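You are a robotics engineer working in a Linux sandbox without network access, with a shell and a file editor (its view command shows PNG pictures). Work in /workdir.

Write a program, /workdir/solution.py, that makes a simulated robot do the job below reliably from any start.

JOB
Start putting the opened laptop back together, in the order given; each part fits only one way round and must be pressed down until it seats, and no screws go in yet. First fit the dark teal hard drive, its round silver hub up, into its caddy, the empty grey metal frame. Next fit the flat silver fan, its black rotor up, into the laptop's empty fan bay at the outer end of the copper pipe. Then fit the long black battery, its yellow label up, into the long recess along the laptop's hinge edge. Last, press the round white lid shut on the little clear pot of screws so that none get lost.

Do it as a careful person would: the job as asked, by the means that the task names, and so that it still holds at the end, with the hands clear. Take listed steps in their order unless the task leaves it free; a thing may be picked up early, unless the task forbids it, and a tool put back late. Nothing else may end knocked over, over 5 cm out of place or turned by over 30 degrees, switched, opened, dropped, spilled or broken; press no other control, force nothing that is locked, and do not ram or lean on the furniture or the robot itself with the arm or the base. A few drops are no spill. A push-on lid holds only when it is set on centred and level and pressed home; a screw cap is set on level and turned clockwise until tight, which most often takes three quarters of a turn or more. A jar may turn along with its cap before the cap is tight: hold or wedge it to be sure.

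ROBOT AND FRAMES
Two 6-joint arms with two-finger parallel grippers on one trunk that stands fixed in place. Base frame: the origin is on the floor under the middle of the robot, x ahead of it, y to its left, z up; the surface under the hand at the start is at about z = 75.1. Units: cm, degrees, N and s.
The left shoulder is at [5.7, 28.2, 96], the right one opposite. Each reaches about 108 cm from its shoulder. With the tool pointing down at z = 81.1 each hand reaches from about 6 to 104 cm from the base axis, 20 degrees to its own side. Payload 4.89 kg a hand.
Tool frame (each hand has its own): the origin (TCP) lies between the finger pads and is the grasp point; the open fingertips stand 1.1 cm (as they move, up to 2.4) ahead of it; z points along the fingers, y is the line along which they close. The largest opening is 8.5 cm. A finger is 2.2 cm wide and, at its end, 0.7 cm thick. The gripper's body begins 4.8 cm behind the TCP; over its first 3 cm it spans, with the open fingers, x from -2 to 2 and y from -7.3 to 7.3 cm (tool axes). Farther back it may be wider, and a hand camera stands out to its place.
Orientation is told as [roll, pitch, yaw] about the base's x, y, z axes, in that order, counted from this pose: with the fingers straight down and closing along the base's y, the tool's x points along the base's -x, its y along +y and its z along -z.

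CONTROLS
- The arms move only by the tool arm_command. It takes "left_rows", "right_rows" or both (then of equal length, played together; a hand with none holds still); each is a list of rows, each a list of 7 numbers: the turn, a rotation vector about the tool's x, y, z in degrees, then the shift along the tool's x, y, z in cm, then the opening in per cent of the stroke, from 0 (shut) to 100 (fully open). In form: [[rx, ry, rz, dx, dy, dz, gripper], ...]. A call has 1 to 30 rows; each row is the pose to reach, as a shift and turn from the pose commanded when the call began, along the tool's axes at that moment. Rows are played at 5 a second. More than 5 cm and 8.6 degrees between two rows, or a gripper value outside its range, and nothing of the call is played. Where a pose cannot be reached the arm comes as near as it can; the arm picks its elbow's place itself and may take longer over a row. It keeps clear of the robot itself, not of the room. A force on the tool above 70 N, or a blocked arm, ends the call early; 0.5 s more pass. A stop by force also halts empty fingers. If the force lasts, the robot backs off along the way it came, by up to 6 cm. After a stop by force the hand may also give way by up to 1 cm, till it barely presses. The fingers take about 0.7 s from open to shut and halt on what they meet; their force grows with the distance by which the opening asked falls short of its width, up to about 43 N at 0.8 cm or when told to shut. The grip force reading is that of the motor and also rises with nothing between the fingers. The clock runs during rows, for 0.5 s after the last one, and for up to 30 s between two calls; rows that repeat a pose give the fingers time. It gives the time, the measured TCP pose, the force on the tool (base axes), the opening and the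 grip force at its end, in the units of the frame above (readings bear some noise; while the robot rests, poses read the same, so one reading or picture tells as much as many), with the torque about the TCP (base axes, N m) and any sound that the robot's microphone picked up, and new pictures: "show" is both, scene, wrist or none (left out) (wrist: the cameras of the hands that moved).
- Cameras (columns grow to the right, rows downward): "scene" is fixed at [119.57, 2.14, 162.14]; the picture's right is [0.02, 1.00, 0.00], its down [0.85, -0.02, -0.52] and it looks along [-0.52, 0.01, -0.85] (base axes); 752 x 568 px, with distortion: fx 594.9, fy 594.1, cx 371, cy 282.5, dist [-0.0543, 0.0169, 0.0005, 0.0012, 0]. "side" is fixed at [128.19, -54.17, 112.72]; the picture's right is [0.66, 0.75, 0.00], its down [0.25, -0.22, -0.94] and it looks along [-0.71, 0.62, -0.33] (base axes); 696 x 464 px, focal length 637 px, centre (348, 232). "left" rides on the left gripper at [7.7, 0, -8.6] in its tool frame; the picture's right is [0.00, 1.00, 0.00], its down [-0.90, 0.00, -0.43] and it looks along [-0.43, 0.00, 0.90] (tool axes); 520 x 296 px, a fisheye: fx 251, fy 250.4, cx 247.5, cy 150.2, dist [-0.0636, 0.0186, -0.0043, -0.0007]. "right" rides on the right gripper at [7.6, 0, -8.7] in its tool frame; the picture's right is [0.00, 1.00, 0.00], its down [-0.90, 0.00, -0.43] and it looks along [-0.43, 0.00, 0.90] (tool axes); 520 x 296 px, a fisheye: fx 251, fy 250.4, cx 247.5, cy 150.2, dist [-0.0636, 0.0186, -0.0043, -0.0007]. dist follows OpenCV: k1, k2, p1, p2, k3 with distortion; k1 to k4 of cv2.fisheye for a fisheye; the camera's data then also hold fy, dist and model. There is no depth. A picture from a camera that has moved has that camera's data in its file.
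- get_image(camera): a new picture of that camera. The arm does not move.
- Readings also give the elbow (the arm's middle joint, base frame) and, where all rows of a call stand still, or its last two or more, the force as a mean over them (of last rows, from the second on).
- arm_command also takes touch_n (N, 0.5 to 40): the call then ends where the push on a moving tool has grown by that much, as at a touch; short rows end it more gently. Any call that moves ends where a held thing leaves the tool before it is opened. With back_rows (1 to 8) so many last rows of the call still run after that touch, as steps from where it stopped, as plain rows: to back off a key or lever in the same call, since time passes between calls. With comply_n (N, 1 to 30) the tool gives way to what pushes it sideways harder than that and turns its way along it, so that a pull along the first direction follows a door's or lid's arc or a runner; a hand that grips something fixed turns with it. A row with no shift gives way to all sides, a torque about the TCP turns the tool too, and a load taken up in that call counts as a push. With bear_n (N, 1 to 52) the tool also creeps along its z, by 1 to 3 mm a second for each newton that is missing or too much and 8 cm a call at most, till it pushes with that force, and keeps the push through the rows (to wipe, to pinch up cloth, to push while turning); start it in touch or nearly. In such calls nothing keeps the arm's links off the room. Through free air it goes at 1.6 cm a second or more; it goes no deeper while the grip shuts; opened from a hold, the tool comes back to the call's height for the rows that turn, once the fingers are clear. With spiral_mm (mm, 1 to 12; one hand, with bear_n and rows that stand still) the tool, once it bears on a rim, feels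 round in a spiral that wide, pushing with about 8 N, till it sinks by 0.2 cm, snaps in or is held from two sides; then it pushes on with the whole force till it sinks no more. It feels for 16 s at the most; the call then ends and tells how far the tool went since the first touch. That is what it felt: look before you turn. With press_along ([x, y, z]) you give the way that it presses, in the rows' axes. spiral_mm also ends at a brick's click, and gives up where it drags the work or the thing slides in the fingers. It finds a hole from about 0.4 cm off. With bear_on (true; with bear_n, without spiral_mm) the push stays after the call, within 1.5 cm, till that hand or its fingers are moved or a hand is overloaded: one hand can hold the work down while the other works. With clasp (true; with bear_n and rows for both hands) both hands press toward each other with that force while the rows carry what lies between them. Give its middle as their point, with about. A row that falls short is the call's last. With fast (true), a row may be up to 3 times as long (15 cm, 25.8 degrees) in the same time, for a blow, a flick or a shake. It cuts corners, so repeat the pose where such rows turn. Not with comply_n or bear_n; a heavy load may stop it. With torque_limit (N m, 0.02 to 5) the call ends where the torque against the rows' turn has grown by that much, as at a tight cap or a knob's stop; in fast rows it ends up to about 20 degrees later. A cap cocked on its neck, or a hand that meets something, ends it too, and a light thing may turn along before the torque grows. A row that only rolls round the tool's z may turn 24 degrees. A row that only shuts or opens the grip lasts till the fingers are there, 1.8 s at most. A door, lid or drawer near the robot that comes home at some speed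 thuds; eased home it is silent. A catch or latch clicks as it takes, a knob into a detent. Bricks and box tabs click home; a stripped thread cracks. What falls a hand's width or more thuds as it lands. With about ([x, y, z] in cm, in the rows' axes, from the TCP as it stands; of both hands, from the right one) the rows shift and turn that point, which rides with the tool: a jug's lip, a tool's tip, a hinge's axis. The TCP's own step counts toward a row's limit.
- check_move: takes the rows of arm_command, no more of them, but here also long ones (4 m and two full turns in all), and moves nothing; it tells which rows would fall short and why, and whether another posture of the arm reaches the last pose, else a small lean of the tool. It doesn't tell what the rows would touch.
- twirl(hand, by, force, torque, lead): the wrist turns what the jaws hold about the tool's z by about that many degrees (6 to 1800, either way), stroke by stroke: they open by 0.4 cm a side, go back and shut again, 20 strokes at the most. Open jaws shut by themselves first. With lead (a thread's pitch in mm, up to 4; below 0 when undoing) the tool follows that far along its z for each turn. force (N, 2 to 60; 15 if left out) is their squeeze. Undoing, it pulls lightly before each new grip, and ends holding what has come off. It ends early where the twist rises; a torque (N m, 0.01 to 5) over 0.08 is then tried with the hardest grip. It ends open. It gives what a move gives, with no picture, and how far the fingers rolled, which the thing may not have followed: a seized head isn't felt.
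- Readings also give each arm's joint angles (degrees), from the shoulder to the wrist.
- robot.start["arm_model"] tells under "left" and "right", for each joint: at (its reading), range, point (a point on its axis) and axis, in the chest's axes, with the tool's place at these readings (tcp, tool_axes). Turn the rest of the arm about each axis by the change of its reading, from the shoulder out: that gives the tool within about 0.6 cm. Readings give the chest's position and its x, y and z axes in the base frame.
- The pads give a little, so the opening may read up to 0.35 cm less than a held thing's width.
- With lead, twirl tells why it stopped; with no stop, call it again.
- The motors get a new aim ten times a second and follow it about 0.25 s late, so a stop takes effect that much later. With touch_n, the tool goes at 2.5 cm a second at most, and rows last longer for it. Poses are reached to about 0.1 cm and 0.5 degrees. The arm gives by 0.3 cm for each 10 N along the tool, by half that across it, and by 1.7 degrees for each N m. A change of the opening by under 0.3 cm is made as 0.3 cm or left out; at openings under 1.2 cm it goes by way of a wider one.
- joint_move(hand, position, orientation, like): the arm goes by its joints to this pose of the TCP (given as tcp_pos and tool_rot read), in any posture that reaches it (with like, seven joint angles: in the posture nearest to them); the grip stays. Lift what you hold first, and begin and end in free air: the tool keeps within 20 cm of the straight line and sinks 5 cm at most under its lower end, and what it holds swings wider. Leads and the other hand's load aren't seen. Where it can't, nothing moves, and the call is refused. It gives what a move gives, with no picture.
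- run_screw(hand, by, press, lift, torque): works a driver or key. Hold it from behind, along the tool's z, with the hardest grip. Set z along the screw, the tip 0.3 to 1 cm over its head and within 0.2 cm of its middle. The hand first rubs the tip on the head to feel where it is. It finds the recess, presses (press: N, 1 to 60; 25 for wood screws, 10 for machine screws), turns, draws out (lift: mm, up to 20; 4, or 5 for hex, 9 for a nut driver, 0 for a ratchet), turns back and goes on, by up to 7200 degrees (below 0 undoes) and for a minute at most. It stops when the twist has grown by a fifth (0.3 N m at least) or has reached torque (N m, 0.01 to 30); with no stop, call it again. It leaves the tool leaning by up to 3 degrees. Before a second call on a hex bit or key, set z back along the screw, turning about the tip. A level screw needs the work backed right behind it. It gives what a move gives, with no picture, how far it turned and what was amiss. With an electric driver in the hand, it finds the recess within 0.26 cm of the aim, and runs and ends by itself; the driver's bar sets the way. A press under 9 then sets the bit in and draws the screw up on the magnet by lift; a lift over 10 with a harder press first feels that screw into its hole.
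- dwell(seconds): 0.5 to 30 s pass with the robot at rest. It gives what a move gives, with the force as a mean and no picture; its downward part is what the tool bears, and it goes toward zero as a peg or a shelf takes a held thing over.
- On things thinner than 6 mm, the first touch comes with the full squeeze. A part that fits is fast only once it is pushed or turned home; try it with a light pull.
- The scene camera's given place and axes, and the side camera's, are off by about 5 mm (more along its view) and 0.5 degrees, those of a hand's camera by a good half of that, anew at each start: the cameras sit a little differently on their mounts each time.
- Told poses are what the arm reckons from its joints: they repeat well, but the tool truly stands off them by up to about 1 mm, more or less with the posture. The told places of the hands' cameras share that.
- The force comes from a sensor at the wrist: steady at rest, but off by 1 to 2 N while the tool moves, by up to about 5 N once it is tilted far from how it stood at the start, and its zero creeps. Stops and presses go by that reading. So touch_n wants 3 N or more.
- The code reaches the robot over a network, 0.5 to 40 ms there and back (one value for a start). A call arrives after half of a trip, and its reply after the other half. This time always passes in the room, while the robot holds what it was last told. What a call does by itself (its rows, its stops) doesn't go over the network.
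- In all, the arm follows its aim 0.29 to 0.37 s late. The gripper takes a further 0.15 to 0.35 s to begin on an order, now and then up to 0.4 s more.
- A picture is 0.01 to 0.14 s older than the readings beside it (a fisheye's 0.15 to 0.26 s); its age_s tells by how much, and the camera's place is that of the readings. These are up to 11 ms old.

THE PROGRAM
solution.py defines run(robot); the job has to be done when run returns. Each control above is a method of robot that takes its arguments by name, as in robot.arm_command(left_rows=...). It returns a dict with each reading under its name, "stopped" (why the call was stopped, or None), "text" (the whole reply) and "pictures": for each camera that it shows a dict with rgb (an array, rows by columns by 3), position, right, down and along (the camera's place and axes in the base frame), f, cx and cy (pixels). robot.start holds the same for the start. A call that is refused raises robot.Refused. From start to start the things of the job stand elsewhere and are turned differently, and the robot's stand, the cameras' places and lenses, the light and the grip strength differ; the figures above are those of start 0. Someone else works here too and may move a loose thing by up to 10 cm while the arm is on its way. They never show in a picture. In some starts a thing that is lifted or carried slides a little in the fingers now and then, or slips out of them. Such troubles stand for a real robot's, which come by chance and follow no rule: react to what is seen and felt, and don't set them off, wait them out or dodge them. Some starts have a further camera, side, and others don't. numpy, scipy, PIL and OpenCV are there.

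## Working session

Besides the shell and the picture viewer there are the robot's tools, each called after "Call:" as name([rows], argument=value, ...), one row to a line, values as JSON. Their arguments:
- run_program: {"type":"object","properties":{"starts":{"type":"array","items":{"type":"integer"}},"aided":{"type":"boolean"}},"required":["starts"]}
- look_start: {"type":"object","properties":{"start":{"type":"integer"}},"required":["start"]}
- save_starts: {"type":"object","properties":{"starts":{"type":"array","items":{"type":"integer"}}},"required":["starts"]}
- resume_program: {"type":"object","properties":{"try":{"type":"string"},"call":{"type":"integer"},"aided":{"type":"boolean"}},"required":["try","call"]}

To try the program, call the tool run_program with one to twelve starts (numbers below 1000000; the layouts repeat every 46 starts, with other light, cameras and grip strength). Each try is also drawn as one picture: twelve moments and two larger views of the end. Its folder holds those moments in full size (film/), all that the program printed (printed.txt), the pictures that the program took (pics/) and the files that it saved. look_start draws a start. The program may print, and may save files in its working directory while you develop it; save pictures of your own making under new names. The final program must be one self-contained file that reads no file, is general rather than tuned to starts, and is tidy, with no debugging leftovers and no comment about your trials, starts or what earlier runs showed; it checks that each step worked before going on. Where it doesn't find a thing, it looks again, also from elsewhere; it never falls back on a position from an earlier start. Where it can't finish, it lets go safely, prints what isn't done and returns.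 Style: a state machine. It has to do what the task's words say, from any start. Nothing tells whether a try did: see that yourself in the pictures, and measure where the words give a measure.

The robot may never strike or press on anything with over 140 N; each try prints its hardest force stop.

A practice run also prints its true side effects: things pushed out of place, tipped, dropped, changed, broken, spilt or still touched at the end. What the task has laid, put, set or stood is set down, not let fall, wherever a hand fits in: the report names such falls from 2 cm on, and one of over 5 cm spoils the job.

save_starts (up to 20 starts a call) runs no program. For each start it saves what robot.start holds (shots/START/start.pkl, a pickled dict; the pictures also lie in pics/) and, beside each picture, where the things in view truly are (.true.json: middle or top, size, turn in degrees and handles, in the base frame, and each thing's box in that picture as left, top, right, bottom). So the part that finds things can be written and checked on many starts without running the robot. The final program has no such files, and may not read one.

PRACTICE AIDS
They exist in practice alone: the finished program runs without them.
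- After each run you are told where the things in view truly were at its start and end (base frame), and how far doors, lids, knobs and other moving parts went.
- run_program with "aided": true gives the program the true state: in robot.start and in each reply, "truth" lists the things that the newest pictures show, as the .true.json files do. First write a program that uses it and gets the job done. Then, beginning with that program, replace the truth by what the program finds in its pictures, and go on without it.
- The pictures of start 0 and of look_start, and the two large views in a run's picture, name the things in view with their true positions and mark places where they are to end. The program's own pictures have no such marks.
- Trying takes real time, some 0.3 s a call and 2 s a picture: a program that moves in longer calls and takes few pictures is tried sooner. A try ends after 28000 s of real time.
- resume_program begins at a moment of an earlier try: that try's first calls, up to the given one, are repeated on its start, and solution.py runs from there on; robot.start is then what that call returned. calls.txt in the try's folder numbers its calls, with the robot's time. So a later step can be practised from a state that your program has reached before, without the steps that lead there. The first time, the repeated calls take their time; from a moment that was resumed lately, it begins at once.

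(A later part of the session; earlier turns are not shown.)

```bash
cd /workdir && sed -n 1,420p solution.py
```

```text
"""Put the hard drive, the fan and the battery back in place and shut the pot of screws.

Every thing is known by a small drawing of its top side. A drawing is searched for in a
picture, then fitted to the picture's edges, which gives the thing's pose. A state machine
takes each part round the same states:

    find -> judge -> plan -> pick -> carry -> lower -> let_go -> find
              |        |       |
              |        |       +-> put_aside (to take it another way) -> let_go
              |        +-> slide (into reach, or clear of a neighbour) -> find
              +-> press; pinch or slide a drive that lies across its caddy's rail -> find
              +-> next_step, once the part was heard to snap and is seen in its seat

Units are cm, degrees and N; poses are in the robot's base frame.
"""
import re
from collections import Counter
from contextlib import suppress
from dataclasses import dataclass
from functools import cached_property
from itertools import product

import cv2
import numpy as np
from scipy.ndimage import gaussian_filter1d
from scipy.spatial.transform import Rotation

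UP = np.array([0.0, 0.0, 1.0])
FLIP = np.diag([-1.0, 1.0, -1.0])
TABLE_Z = 75.1
TABLE_AREA = ((31.0, 108.0), (-35.0, 40.0))


# ------------------------------------------------------------------ geometry

def wrap(angle):
    return (angle + 180.0) % 360.0 - 180.0


def turn(vector):
    return Rotation.from_rotvec(vector, degrees=True).as_matrix()


def along(angle):
    return np.array([np.cos(np.radians(angle)), np.sin(np.radians(angle)), 0.0])


class Pose:
    """A place p and the axes R (as columns) of a frame."""

    def __init__(self, p, R):
        self.p, self.R = np.array(p, float), np.array(R, float)

    @staticmethod
    def flat(x, y, z=0.0, yaw=0.0):
        return Pose([x, y, z], turn(UP * yaw))

    def __matmul__(self, other):
        return Pose(self.p + self.R @ other.p, self.R @ other.R)

    def __call__(self, points):
        return np.asarray(points, float) @ self.R.T + self.p

    def inverse(self):
        return Pose(-self.R.T @ self.p, self.R.T)

    def moved(self, shift):
        return Pose(self.p + shift, self.R)

    def raised(self, height):
        return self.moved(UP * height)

    def at_height(self, z):
        return self.raised(z - self.p[2])

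    def nudged(self, step):
        """The pose shifted by step[:3] and turned by step[3:], both along its own axes."""
        return self @ Pose(step[:3], turn(step[3:]))

    @property
    def yaw(self):
        return float(np.degrees(np.arctan2(self.R[1, 0] - self.R[0, 1], self.R[0, 0] + self.R[1, 1])))

    def levelled(self):
        return Pose.flat(*self.p, self.yaw)


def slant(angle):
    return float(np.sin(np.radians(abs(angle))))


def apart(a, b):
    """The level distance between two poses."""
    return float(np.linalg.norm((a.p - b.p)[:2]))


# ------------------------------------------------------------------ drawings of the things

CLOTH, BLACK, DARK, GREY = (95, 60, 44), (28, 28, 26), (52, 52, 48), (95, 95, 92)
STEEL, PALE, WHITE = (140, 138, 132), (170, 172, 168), (205, 203, 198)
TEAL, BLUE, GREEN = (32, 72, 70), (58, 80, 105), (48, 96, 52)
GOLD, YELLOW, COPPER = (150, 122, 60), (212, 188, 55), (172, 105, 65)


def box(x0, x1, y0, y1):
    return [(x0, y0), (x1, y0), (x1, y1), (x0, y1)]


def disc(x, y, radius):
    return [(x + radius * np.cos(a), y + radius * np.sin(a)) for a in np.radians(np.arange(0, 360, 7.5))]


class Drawing:
    """A thing's top side as patches (colour, height, outline), painted in their order.

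    The edges of patches with a height are used for fitting; those with None only give the look.
    """
    GRAIN = 0.02

    def __init__(self, name, top, patches, pitch=0.2, round_=False):
        self.name, self.top, self.round = name, top, round_
        corners = np.concatenate([outline for _, _, outline in patches])
        self.low, self.high = corners.min(0), corners.max(0)
        self.hull = cv2.convexHull(corners.astype(np.float32))[:, 0]
        self.origin = self.low - 1.5
        width, height = np.ceil((self.high + 1.5 - self.origin) / self.GRAIN).astype(int)
        self.paint = np.full((height, width, 3), CLOTH, np.uint8)
        self.cover = np.zeros((height, width), np.uint8)
        for colour, _, outline in patches:
            outline = [np.round(self.pixels(outline) * 16).astype(np.int32)]
            cv2.fillPoly(self.paint, outline, colour, shift=4)
            cv2.fillPoly(self.cover, outline, 255, shift=4)
        samples = np.concatenate([self.trace(z, outline, pitch) for _, z, outline in patches if z is not None])
        sides = [self.colours(samples[:, :2] + d * samples[:, 3:5]) for d in (-0.04, 0.04)]
        samples = samples[np.abs(sides[0] - sides[1]).max(1) > 15]
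        self.points, self.normals = samples[:, :3], samples[:, 3:]

    @staticmethod
    def trace(z, outline, pitch):
        """Points along an outline, away from its corners, with their normals."""
        loop = np.array(list(outline) + [outline[0]], float)
        run = np.r_[0, np.cumsum(np.linalg.norm(np.diff(loop, axis=0), axis=1))]
        count = max(8, int(run[-1] / pitch))
        spots = (np.arange(count) + 0.5) * run[-1] / count
        before, at, after = (np.c_[np.interp(s, run, loop[:, 0]), np.interp(s, run, loop[:, 1])]
                             for s in ((spots + d) % run[-1] for d in (-0.07, 0, 0.07)))
        chord = after - before
        length = np.linalg.norm(chord, axis=1)
        rows = np.c_[at, np.full(count, z), chord[:, 1] / length, -chord[:, 0] / length, np.zeros(count)]
        return rows[length > 0.131]

    @cached_property
    def rim(self):
        """Points on the table all round the thing."""
        return self.trace(0.0, self.hull, 0.8)[:, :3]

    def pixels(self, points):
        return (np.asarray(points) - self.origin) / self.GRAIN

    def colours(self, points):
        return sample(self.paint, self.pixels(points))

    def template(self, yaw, grain):
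        """The colours and the weights of the drawing turned by yaw, centred on its origin."""
        frame = Pose.flat(0, 0, 0, yaw)
        half = np.ceil((np.abs(self.hull @ frame.R[:2, :2].T).max(0) + 0.6) / grain).astype(int)
        fine = [(np.arange((2 * h + 1) * 3) - 3 * h - 1) * grain / 3 for h in half]
        spots = self.pixels(np.dstack(np.meshgrid(*fine)) @ frame.R[:2, :2])
        colour, cover = (cv2.resize(sample(layer, spots), tuple(2 * half + 1), interpolation=cv2.INTER_AREA)
                         for layer in (self.paint, self.cover))
        weight = cv2.dilate(cover, cv2.getStructuringElement(cv2.MORPH_ELLIPSE, (2 * int(0.55 / grain) + 1,) * 2))
        return cv2.GaussianBlur(colour, (0, 0), 0.7), (weight > 20).astype(np.float32)


def sample(image, pixels):
    """The image's values at the given (column, row) places, of any shape."""
    pixels = np.asarray(pixels, np.float32)
    grid = pixels.reshape(len(pixels), -1, 2)
    values = cv2.remap(image, grid, None, cv2.INTER_LINEAR, borderMode=cv2.BORDER_REPLICATE)
    return values.reshape(pixels.shape[:-1] + image.shape[2:]).astype(np.float32)


# Each drawing has its origin on the thing's underside; the laptop's is on the table under it.
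DRIVE = Drawing("hard drive", 0.7, [
    (DARK, None, box(-5, 5, -3.5, 3.5)),
    (GOLD, None, box(-5, -4.55, -2.05, 2.25)),
    (TEAL, None, [(-4.52, -3.3), (1.24, -3.31), (2.19, -2.4), (2.2, 2.82), (1.59, 3.31), (-4.52, 3.3)]),
    (PALE, 0.67, disc(-0.4, 0, 1.12)), (GOLD, None, disc(-0.4, 0, 0.97)), (PALE, None, disc(-0.4, 0, 0.45)),
    *[(STEEL, 0.7, disc(x, y, 0.31)) for x in (-3.6, 4.06) for y in (-3.085, 3.085)],
    (PALE, 0.69, box(-2.54, -1.97, -2.33, -1.28)), (PALE, 0.6, box(2.8, 3.61, 1.17, 2.02)),
    *[(PALE, 0.6, disc(x, y, 0.19)) for x, y in ((2.61, 0.49), (4.21, 0.99), (3.61, -2.01))]])

CADDY = Drawing("caddy", 0.5, [
    (DARK, None, box(-5, 4.8, -3.55, 3.55)),
    (CLOTH, 0.06, box(-4.2, 3.61, -2.78, 2.8)),
    (GREY, None, box(4.1, 4.8, -3.55, 3.55)),
    (STEEL, 0.47, box(4.75, 4.86, -3.5, 3.5)),
    (STEEL, 0.52, box(4.8, 5.8, 2.49, 3.16)), (STEEL, 0.52, box(4.8, 5.8, -3.14, -2.45)),
    (STEEL, 0.49, disc(5.85, 2.82, 0.33)), (STEEL, 0.49, disc(5.85, -2.82, 0.33)),
    (STEEL, 0.86, box(-6.05, 4.9, 3.56, 3.66)), (STEEL, 0.86, box(-6.05, 4.9, -3.63, -3.53)),
    (STEEL, 0.87, disc(-6.02, 3.32, 0.31)), (STEEL, 0.87, disc(-6.02, -3.25, 0.31)),
    *[(DARK, None, disc(x, y, 0.12)) for x, y in ((5.85, 2.82), (5.85, -2.82), (-6.02, 3.32), (-6.02, -3.25))]],
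    pitch=0.25)

FAN = Drawing("fan", 0.7, [
    (PALE, 0.71, [(-3.47, -3.1), (0.44, -3.0), (1.61, -2.72), (2.32, -2.26), (2.86, -1.63), (3.17, -0.84),
                  (3.35, 0.23), (3.19, 1.29), (2.79, 2.36), (2.16, 3.19), (1.32, 3.8), (0.61, 4.04),
                  (-0.71, 4.21), (-3.49, 4.06)]),
    (WHITE, None, box(-3.6, -2.65, -0.4, 3.2)),
    (BLACK, 0.68, disc(-0.02, -0.02, 1.99)), (DARK, None, disc(0, 0, 1.15))])

BATTERY = Drawing("battery", 1.0, [
    (DARK, None, [(-14.35, -1.15), (-5.2, -1.15), (-5.2, -1.7), (14.35, -1.55), (14.35, 1.7), (-14.35, 1.7)]),
    (YELLOW, 0.98, box(-5.14, 4.84, -1.63, -0.43)), (WHITE, 0.98, box(4.84, 9.59, -1.63, -0.43))])

POT = Drawing("pot", 1.65, [(STEEL, 1.65, disc(0, 0, 1.66)), (CLOTH, 1.65, disc(0, 0, 1.56))], pitch=0.15, round_=True)

LID = Drawing("lid", 0.7, [(WHITE, 0.68, disc(0, 0, 1.86))], pitch=0.15, round_=True)

LAPTOP = Drawing("laptop", 1.4, [
    (DARK, None, box(-17.45, 17.45, -12.3, 12.2)),
    (PALE, None, box(-16.7, 17, -3.8, 8.65)), (PALE, None, box(-15, -3.6, -11.6, -3.7)),
    (BLUE, None, box(-3, 17.3, -12, 1)),
    (DARK, 1.04, box(-12.57, -5.64, -10.52, -4.99)), (DARK, 1.03, box(-14.34, -13.33, -10.91, -7.74)),
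    (DARK, None, box(-2, 0.4, 6.1, 8.3)), (DARK, None, box(2.7, 6.6, 6.15, 8.3)), (DARK, None, box(6, 8.2, 1.2, 3)),
    (DARK, 1.1, box(9.8, 13.65, 8.59, 9.6)),
    (WHITE, 1.55, box(-1.54, 0.41, 6.86, 7.73)),
    (GREEN, None, box(3.65, 5.85, 1, 3.9)), (WHITE, 1.66, box(3.65, 5.85, 1.6, 3.25)),
    (STEEL, 1.43, [(14.01, 9.25), (17.1, 9.36), (17.06, 11.39), (15.42, 11.38), (15.3, 10.52), (14.06, 10.41)]),
    (DARK, 1.46, disc(14.52, 9.92, 0.19)), (DARK, 1.46, disc(16.18, 9.93, 0.19)),
    (GREY, 1.47, [(-17.52, 9.83), (-14.38, 9.76), (-14.45, 10.36), (-15.83, 10.41), (-15.88, 11.28), (-17.52, 11.22)]),
    (STEEL, None, box(15.9, 16.9, 1.2, 8.3)),
    (COPPER, None, [(5.75, -3.25), (11.14, -3.19), (12.77, -2.8), (14.14, -2.13), (15.18, -1.11), (15.73, 0.03),
                    (15.95, 1.24), (15.9, 4.78), (14.95, 4.78), (14.95, 0.6), (14.2, -0.9), (13.28, -1.63),
                    (11.98, -2.17), (10.56, -2.37), (5.73, -2.59)]),
    (DARK, 2.03, box(14.88, 15.91, 1.42, 1.99)), (WHITE, 2.05, box(14.95, 15.9, 4.76, 8.43)),
    (YELLOW, 1.85, box(16.06, 17.41, 0.36, 1.06)),
    *[(WHITE, 1.7, disc(x, y, 0.29)) for x, y in ((10.54, -0.22), (11.24, -0.23), (11.93, -0.49), (11.84, -1.25))],
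    (WHITE, 1.56, box(9.62, 10.2, 0, 1.03)),
    (GREEN, None, box(4.3, 11.2, -7.65, -5)), (WHITE, 1.66, box(5.19, 10.52, -6.86, -5.75)),
    (WHITE, 1.56, box(13.77, 15.38, -5.1, -4.37)), (WHITE, 1.73, box(15.86, 17.37, -4.67, -3.07)),
    (WHITE, 1.74, box(15.38, 17.41, -8.56, -7.35)), (WHITE, None, box(1.89, 3.15, -11.35, -10)),
    *[(DARK, 1.05, disc(x, y, 0.14)) for x, y in ((-11.07, 7.93), (-7.4, 7.93), (-7.42, 4.93), (-10.32, 2.93),
                                                 (-6.3, 2.97), (-11.02, 0.97), (-6.98, 1.0), (-15.37, 3.0))],
    (GREY, 1.02, box(-5.37, -3.8, 5.65, 6.29)), (GREY, 1.02, box(-5.37, -3.81, -0.06, 0.59))], pitch=0.25)


# ------------------------------------------------------------------ seeing

LYING = (5.0, 5.0, 0.0, 0.0, 0.0, 30.0)      # how far a pose may differ from the guess: shifts, turns
LOOSE = (2.0, 2.0, 0.4, 5.0, 5.0, 20.0)
HELD = (2.0, 2.0, 0.02, 0.0, 0.0, 20.0)
SLID = (2.0, 2.0, 0.3, 0.0, 8.0, 20.0)
KNOWN = (0.1, 0.1, 0.0, 0.0, 0.0, 0.1)
MOUNT_PLAY = (0.4, 0.4, 0.4, 0.4, 0.4, 0.4)
GOOD_FIT = 0.4
SURE_FIT = 0.7


class View:
    """A picture with its camera. A hand camera's view also knows the hand, which hides things."""

    def __init__(self, picture, mount=None, tool=None, opening=None):
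        self.data, self.tool, self.opening = picture, tool, opening
        self.rgb = np.asarray(picture["rgb"], np.float32)
        axes = np.array([picture[name] for name in ("right", "down", "along")], float).T
        self.told = Pose(picture["position"], Rotation.from_matrix(axes).as_matrix())
        self.camera = self.told if mount is None else self.told.nudged(mount)
        self.screens = []

    def project(self, points, camera=None):
        x, y, z = np.moveaxis((camera or self.camera).inverse()(points), -1, 0)
        k = self.data.get("dist")
        if self.data.get("model") == "fisheye":
            radius = np.hypot(x, y) + 1e-9
            angle = np.minimum(np.arctan2(radius, z), 1.35)
            scale = angle * np.polyval([k[3], k[2], k[1], k[0], 1], angle ** 2) / radius
            x, y = x * scale, y * scale
        else:
            x, y = np.clip(x / np.maximum(z, 1e-3), -1.5, 1.5), np.clip(y / np.maximum(z, 1e-3), -1.5, 1.5)
            if k is not None:
                r2 = x * x + y * y
                gain = np.polyval([k[4], k[1], k[0], 1], r2)
                x, y = (x * gain + 2 * k[2] * x * y + k[3] * (r2 + 2 * x * x),
                        y * gain + 2 * k[3] * x * y + k[2] * (r2 + 2 * y * y))
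        return np.stack([self.data["f"] * x + self.data["cx"],
                         self.data.get("fy", self.data["f"]) * y + self.data["cy"]], -1)

    def shows(self, points):
        """Which points lie in the picture and are hidden neither by the hand nor by a screen."""
        pixels = self.project(points)
        shown = ((pixels > 3) & (pixels < np.array(self.rgb.shape[1::-1]) - 4)).all(-1)
        if self.tool is not None:
            shown &= np.linalg.norm(pixels - [self.data["cx"], self.data["cy"]], axis=-1) < 215
            eye, ends = (self.tool.inverse()(p) for p in (self.camera.p, points))
            for x in (1.3, 0.0, -1.3):
                share = (eye[0] - x) / np.maximum(eye[0] - ends[..., 0], 1e-3)
                _, y, z = np.moveaxis(eye + (ends - eye) * share[..., None], -1, 0)
                behind = tip_reach(self.opening) + 0.25 - z
                beside = np.abs(y) - self.opening / 2
                finger = (beside > -0.2 - 1.2 * np.maximum(behind - 3.5, 0)) & (beside < 1.2 + 0.9 * behind)
                shown &= ~((share < 1.03) & (behind > 0) & (finger | (z < -3.6)))
        for drawing, pose in self.screens:
            eye, ends = (pose.inverse()(p) for p in (self.camera.p, points))
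            for z in (0.0, drawing.top):
                share = (eye[2] - z) / np.maximum(eye[2] - ends[..., 2], 1e-3)
                spot = (eye + (ends - eye) * share[..., None])[..., :2]
                inside = (np.linalg.norm(spot, axis=-1) < drawing.high[0] + 0.1 if drawing.round else
                          ((spot > drawing.low - 0.05) & (spot < drawing.high + 0.05)).all(-1))
                shown &= ~(inside & (share < 1.0))
        return shown

    @cached_property
    def cloth(self):
        """1 where the picture shows the tablecloth, which is reddish and has little blue."""
        red, green, blue = np.moveaxis(np.log(cv2.GaussianBlur(self.rgb, (0, 0), 2.0) + 4.0), -1, 0)
        redness = red - green
        brown = redness > np.percentile(redness, 75)
        return ((redness > 0.2 * np.median(redness[brown])) & (blue < np.median(blue[brown]) + 0.75)).astype(np.float32)

    def from_above(self, area, z, grain):
        """The picture laid flat on a plane, rows along y; its known part; the first cell's place."""
        xs, ys = (np.arange(low, high, grain) for low, high in area)
        points = np.dstack(np.meshgrid(xs, ys) + (np.full((len(ys), len(xs)), z),))
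        blur = 0.4 * grain * self.data["f"] / (1.2 * (self.camera.p[2] - z))
        return (sample(cv2.GaussianBlur(self.rgb, (0, 0), blur), self.project(points)),
                self.shows(points), points[0, 0])


def tones(rgb):
    """Brightness and two colour differences, in which light and colour cast are mere offsets."""
    r, g, b = np.moveaxis(np.log(rgb + 12.0), -1, 0)
    return np.dstack([(r + g + b) / 3, 2.5 * (r - g), 1.5 * (g - b)]).astype(np.float32)


def likeness_of_pattern(drawing, rgb, known, grain):
    """For each cell of a flat picture: how well the drawing matches there, and at which yaw."""
    image = tones(rgb)
    image = (image - np.median(image[known], 0)) * known[..., None]
    energy = (image ** 2).sum(2)
    best, best_yaw = np.zeros(known.shape, np.float32), np.zeros(known.shape)

    def summed(layer, kernel):
        return cv2.filter2D(layer, -1, kernel, borderType=cv2.BORDER_CONSTANT)

    for yaw in np.arange(-180, 180, 5 if drawing is BATTERY else 7.5):
        colours, weight = drawing.template(yaw, grain)
        weight /= weight.sum()
        pattern = tones(colours)
        pattern -= np.tensordot(weight, pattern, 2)
        spread = np.sum(weight[..., None] * pattern ** 2)
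        match = sum(summed(image[..., c], weight * pattern[..., c]) for c in range(3))
        variance = summed(energy, weight) - (summed(image, weight) ** 2).sum(2)
        likeness = match / np.sqrt(spread * (np.maximum(variance, 0) + 0.1 * spread))
        best_yaw[likeness > best] = yaw
        best = np.maximum(best, likeness)
    return best, best_yaw


def likeness_of_circle(drawing, rgb, known, grain):
    """The same for the lid, a pale disc, and for the pot, of which only the pale rim shows."""
    blue = np.log(rgb[..., 2] + 12.0)
    blue[~known] = np.median(blue[known])
    size, votes = blue.shape[::-1], np.zeros(blue.shape, np.float32)

    def at(radius, angle):
        shift = np.c_[np.eye(2), -along(angle)[:2] * radius / grain]
        return cv2.warpAffine(blue, shift, size, borderMode=cv2.BORDER_REPLICATE)

    angles = np.arange(0, 360, 15)
    for angle in angles:
        if drawing is POT:
            contrast = (at(1.61, angle) - np.maximum(at(1.3, angle), at(1.92, angle))) / 0.2
        else:
            inner = at(1.6, angle)
            contrast = (inner - at(2.1, angle) - 2 * np.abs(inner - at(0.7, angle))) / 0.4
        votes += np.clip(contrast, -0.3, 1)
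    return votes / len(angles), np.zeros(blue.shape)


def search(drawing, view, area, z, count=3):
    """The likeliest poses of a thing that lies at height z, with their likeness."""
    size = np.max(drawing.high - drawing.low)
    grain = 0.1 if drawing.round else float(np.clip(size / 40, 0.2, 0.35 if drawing is BATTERY else 0.6))
    area = [(low - size / 2, high + size / 2) for low, high in area]
    rgb, known, corner = view.from_above(area, z + drawing.top, grain)
    if known.sum() < 50:
        return []
    best, yaws = (likeness_of_circle if drawing.round else likeness_of_pattern)(drawing, rgb, known, grain)
    for axis, (low, high) in enumerate(TABLE_AREA):
        places = corner[axis] + np.arange(best.shape[1 - axis]) * grain
        best *= np.expand_dims((places > low) & (places < high), axis)
    found = []
    for _ in range(count):
        _, likeness, _, (column, row) = cv2.minMaxLoc(best)
        if likeness < 0.3:
            break
        found.append((likeness, Pose.flat(corner[0] + column * grain, corner[1] + row * grain, z, yaws[row, column])))
        cv2.circle(best, (column, row), int(max(2.0, size / 4) / grain), 0, -1)
    return found


def match_edges(drawing, pose, view, reach):
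    """For each edge point in view: where the picture shows it, within reach pixels across the edge.

    Gives the points, their places and normals in the picture, and how alike they look.
    """
    shown = view.shows(pose(drawing.points))
    if drawing is LID:      # on the camera's side its wall may look just like its top
        shown &= np.sum((pose.inverse()(view.camera.p) - drawing.points) * drawing.normals, 1) < 0.5
    points, normals = drawing.points[shown], drawing.normals[shown]
    if len(points) == 0:
        return points, np.zeros((0, 2)), np.zeros((0, 2)), np.zeros(0)
    at = view.project(pose(points))
    across, tangent = ((view.project(pose(points + 0.01 * d)) - at) / 0.01 for d in (normals, np.cross(UP, normals)))
    tangent /= np.linalg.norm(tangent, axis=1, keepdims=True) + 1e-9
    normal = tangent[:, ::-1] * [1, -1]
    scale = np.sum(across * normal, 1)
    normal *= np.sign(scale)[:, None]
    steps = np.arange(-24, 25) / 6 / np.maximum(np.abs(scale), 1.0)[:, None]
```

View /workdir/runs/062_start188/film.png

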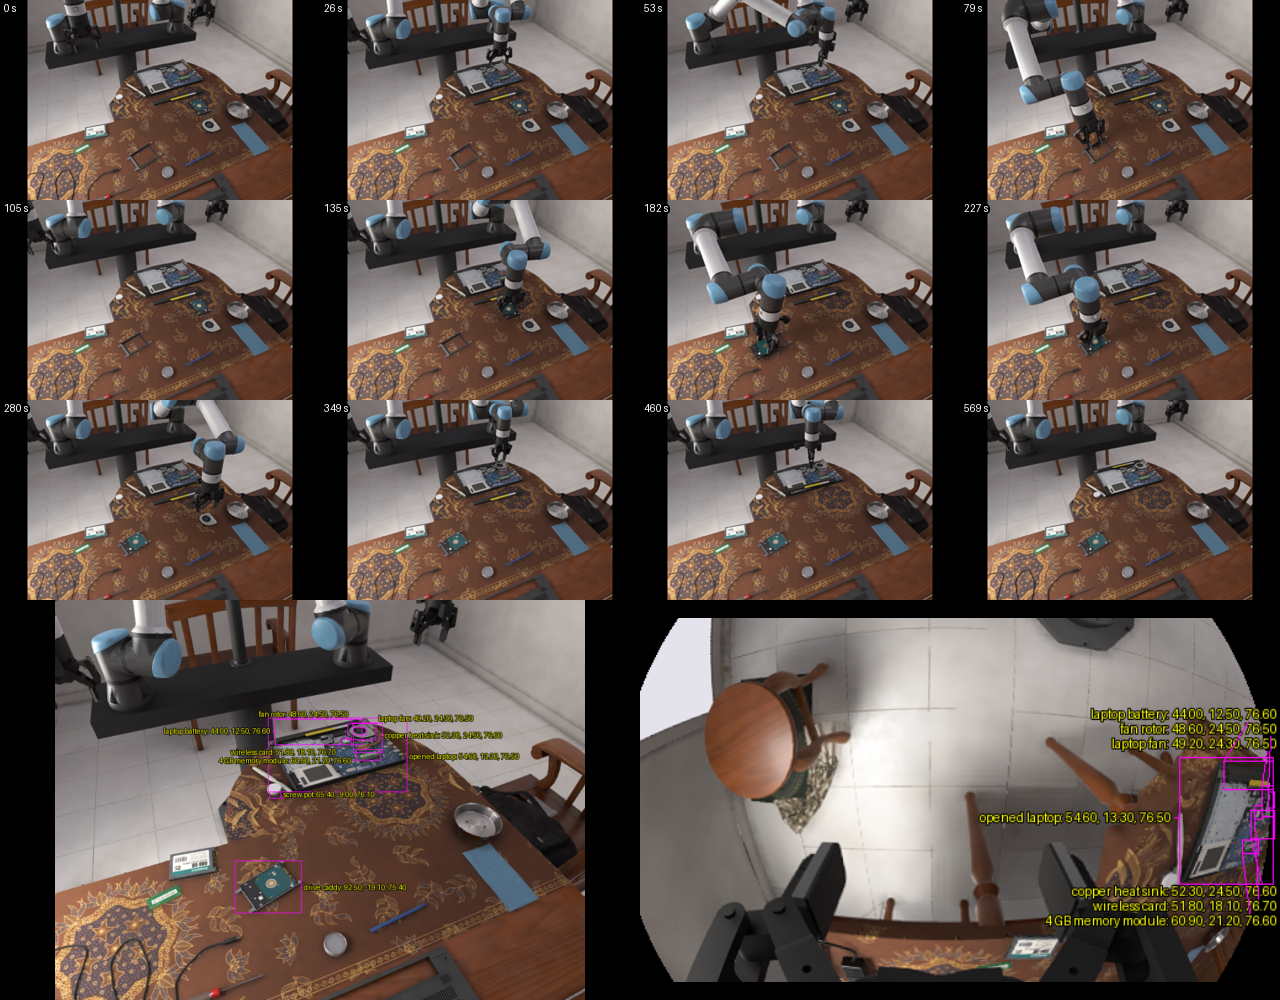

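```bash
cd /workdir; for s in 187 188 189 190 191 192 193 194 195 196 197 198; do echo "== $s: $(cat runs/062_start$s/printed.txt | head -5)"; done
```

```text
== 187: 
== 188: 
== 189: 
== 190: 
== 191: 
== 192: 
== 193: 
== 194: 
== 195: 
== 196: 
== 197: 
== 198: 
```

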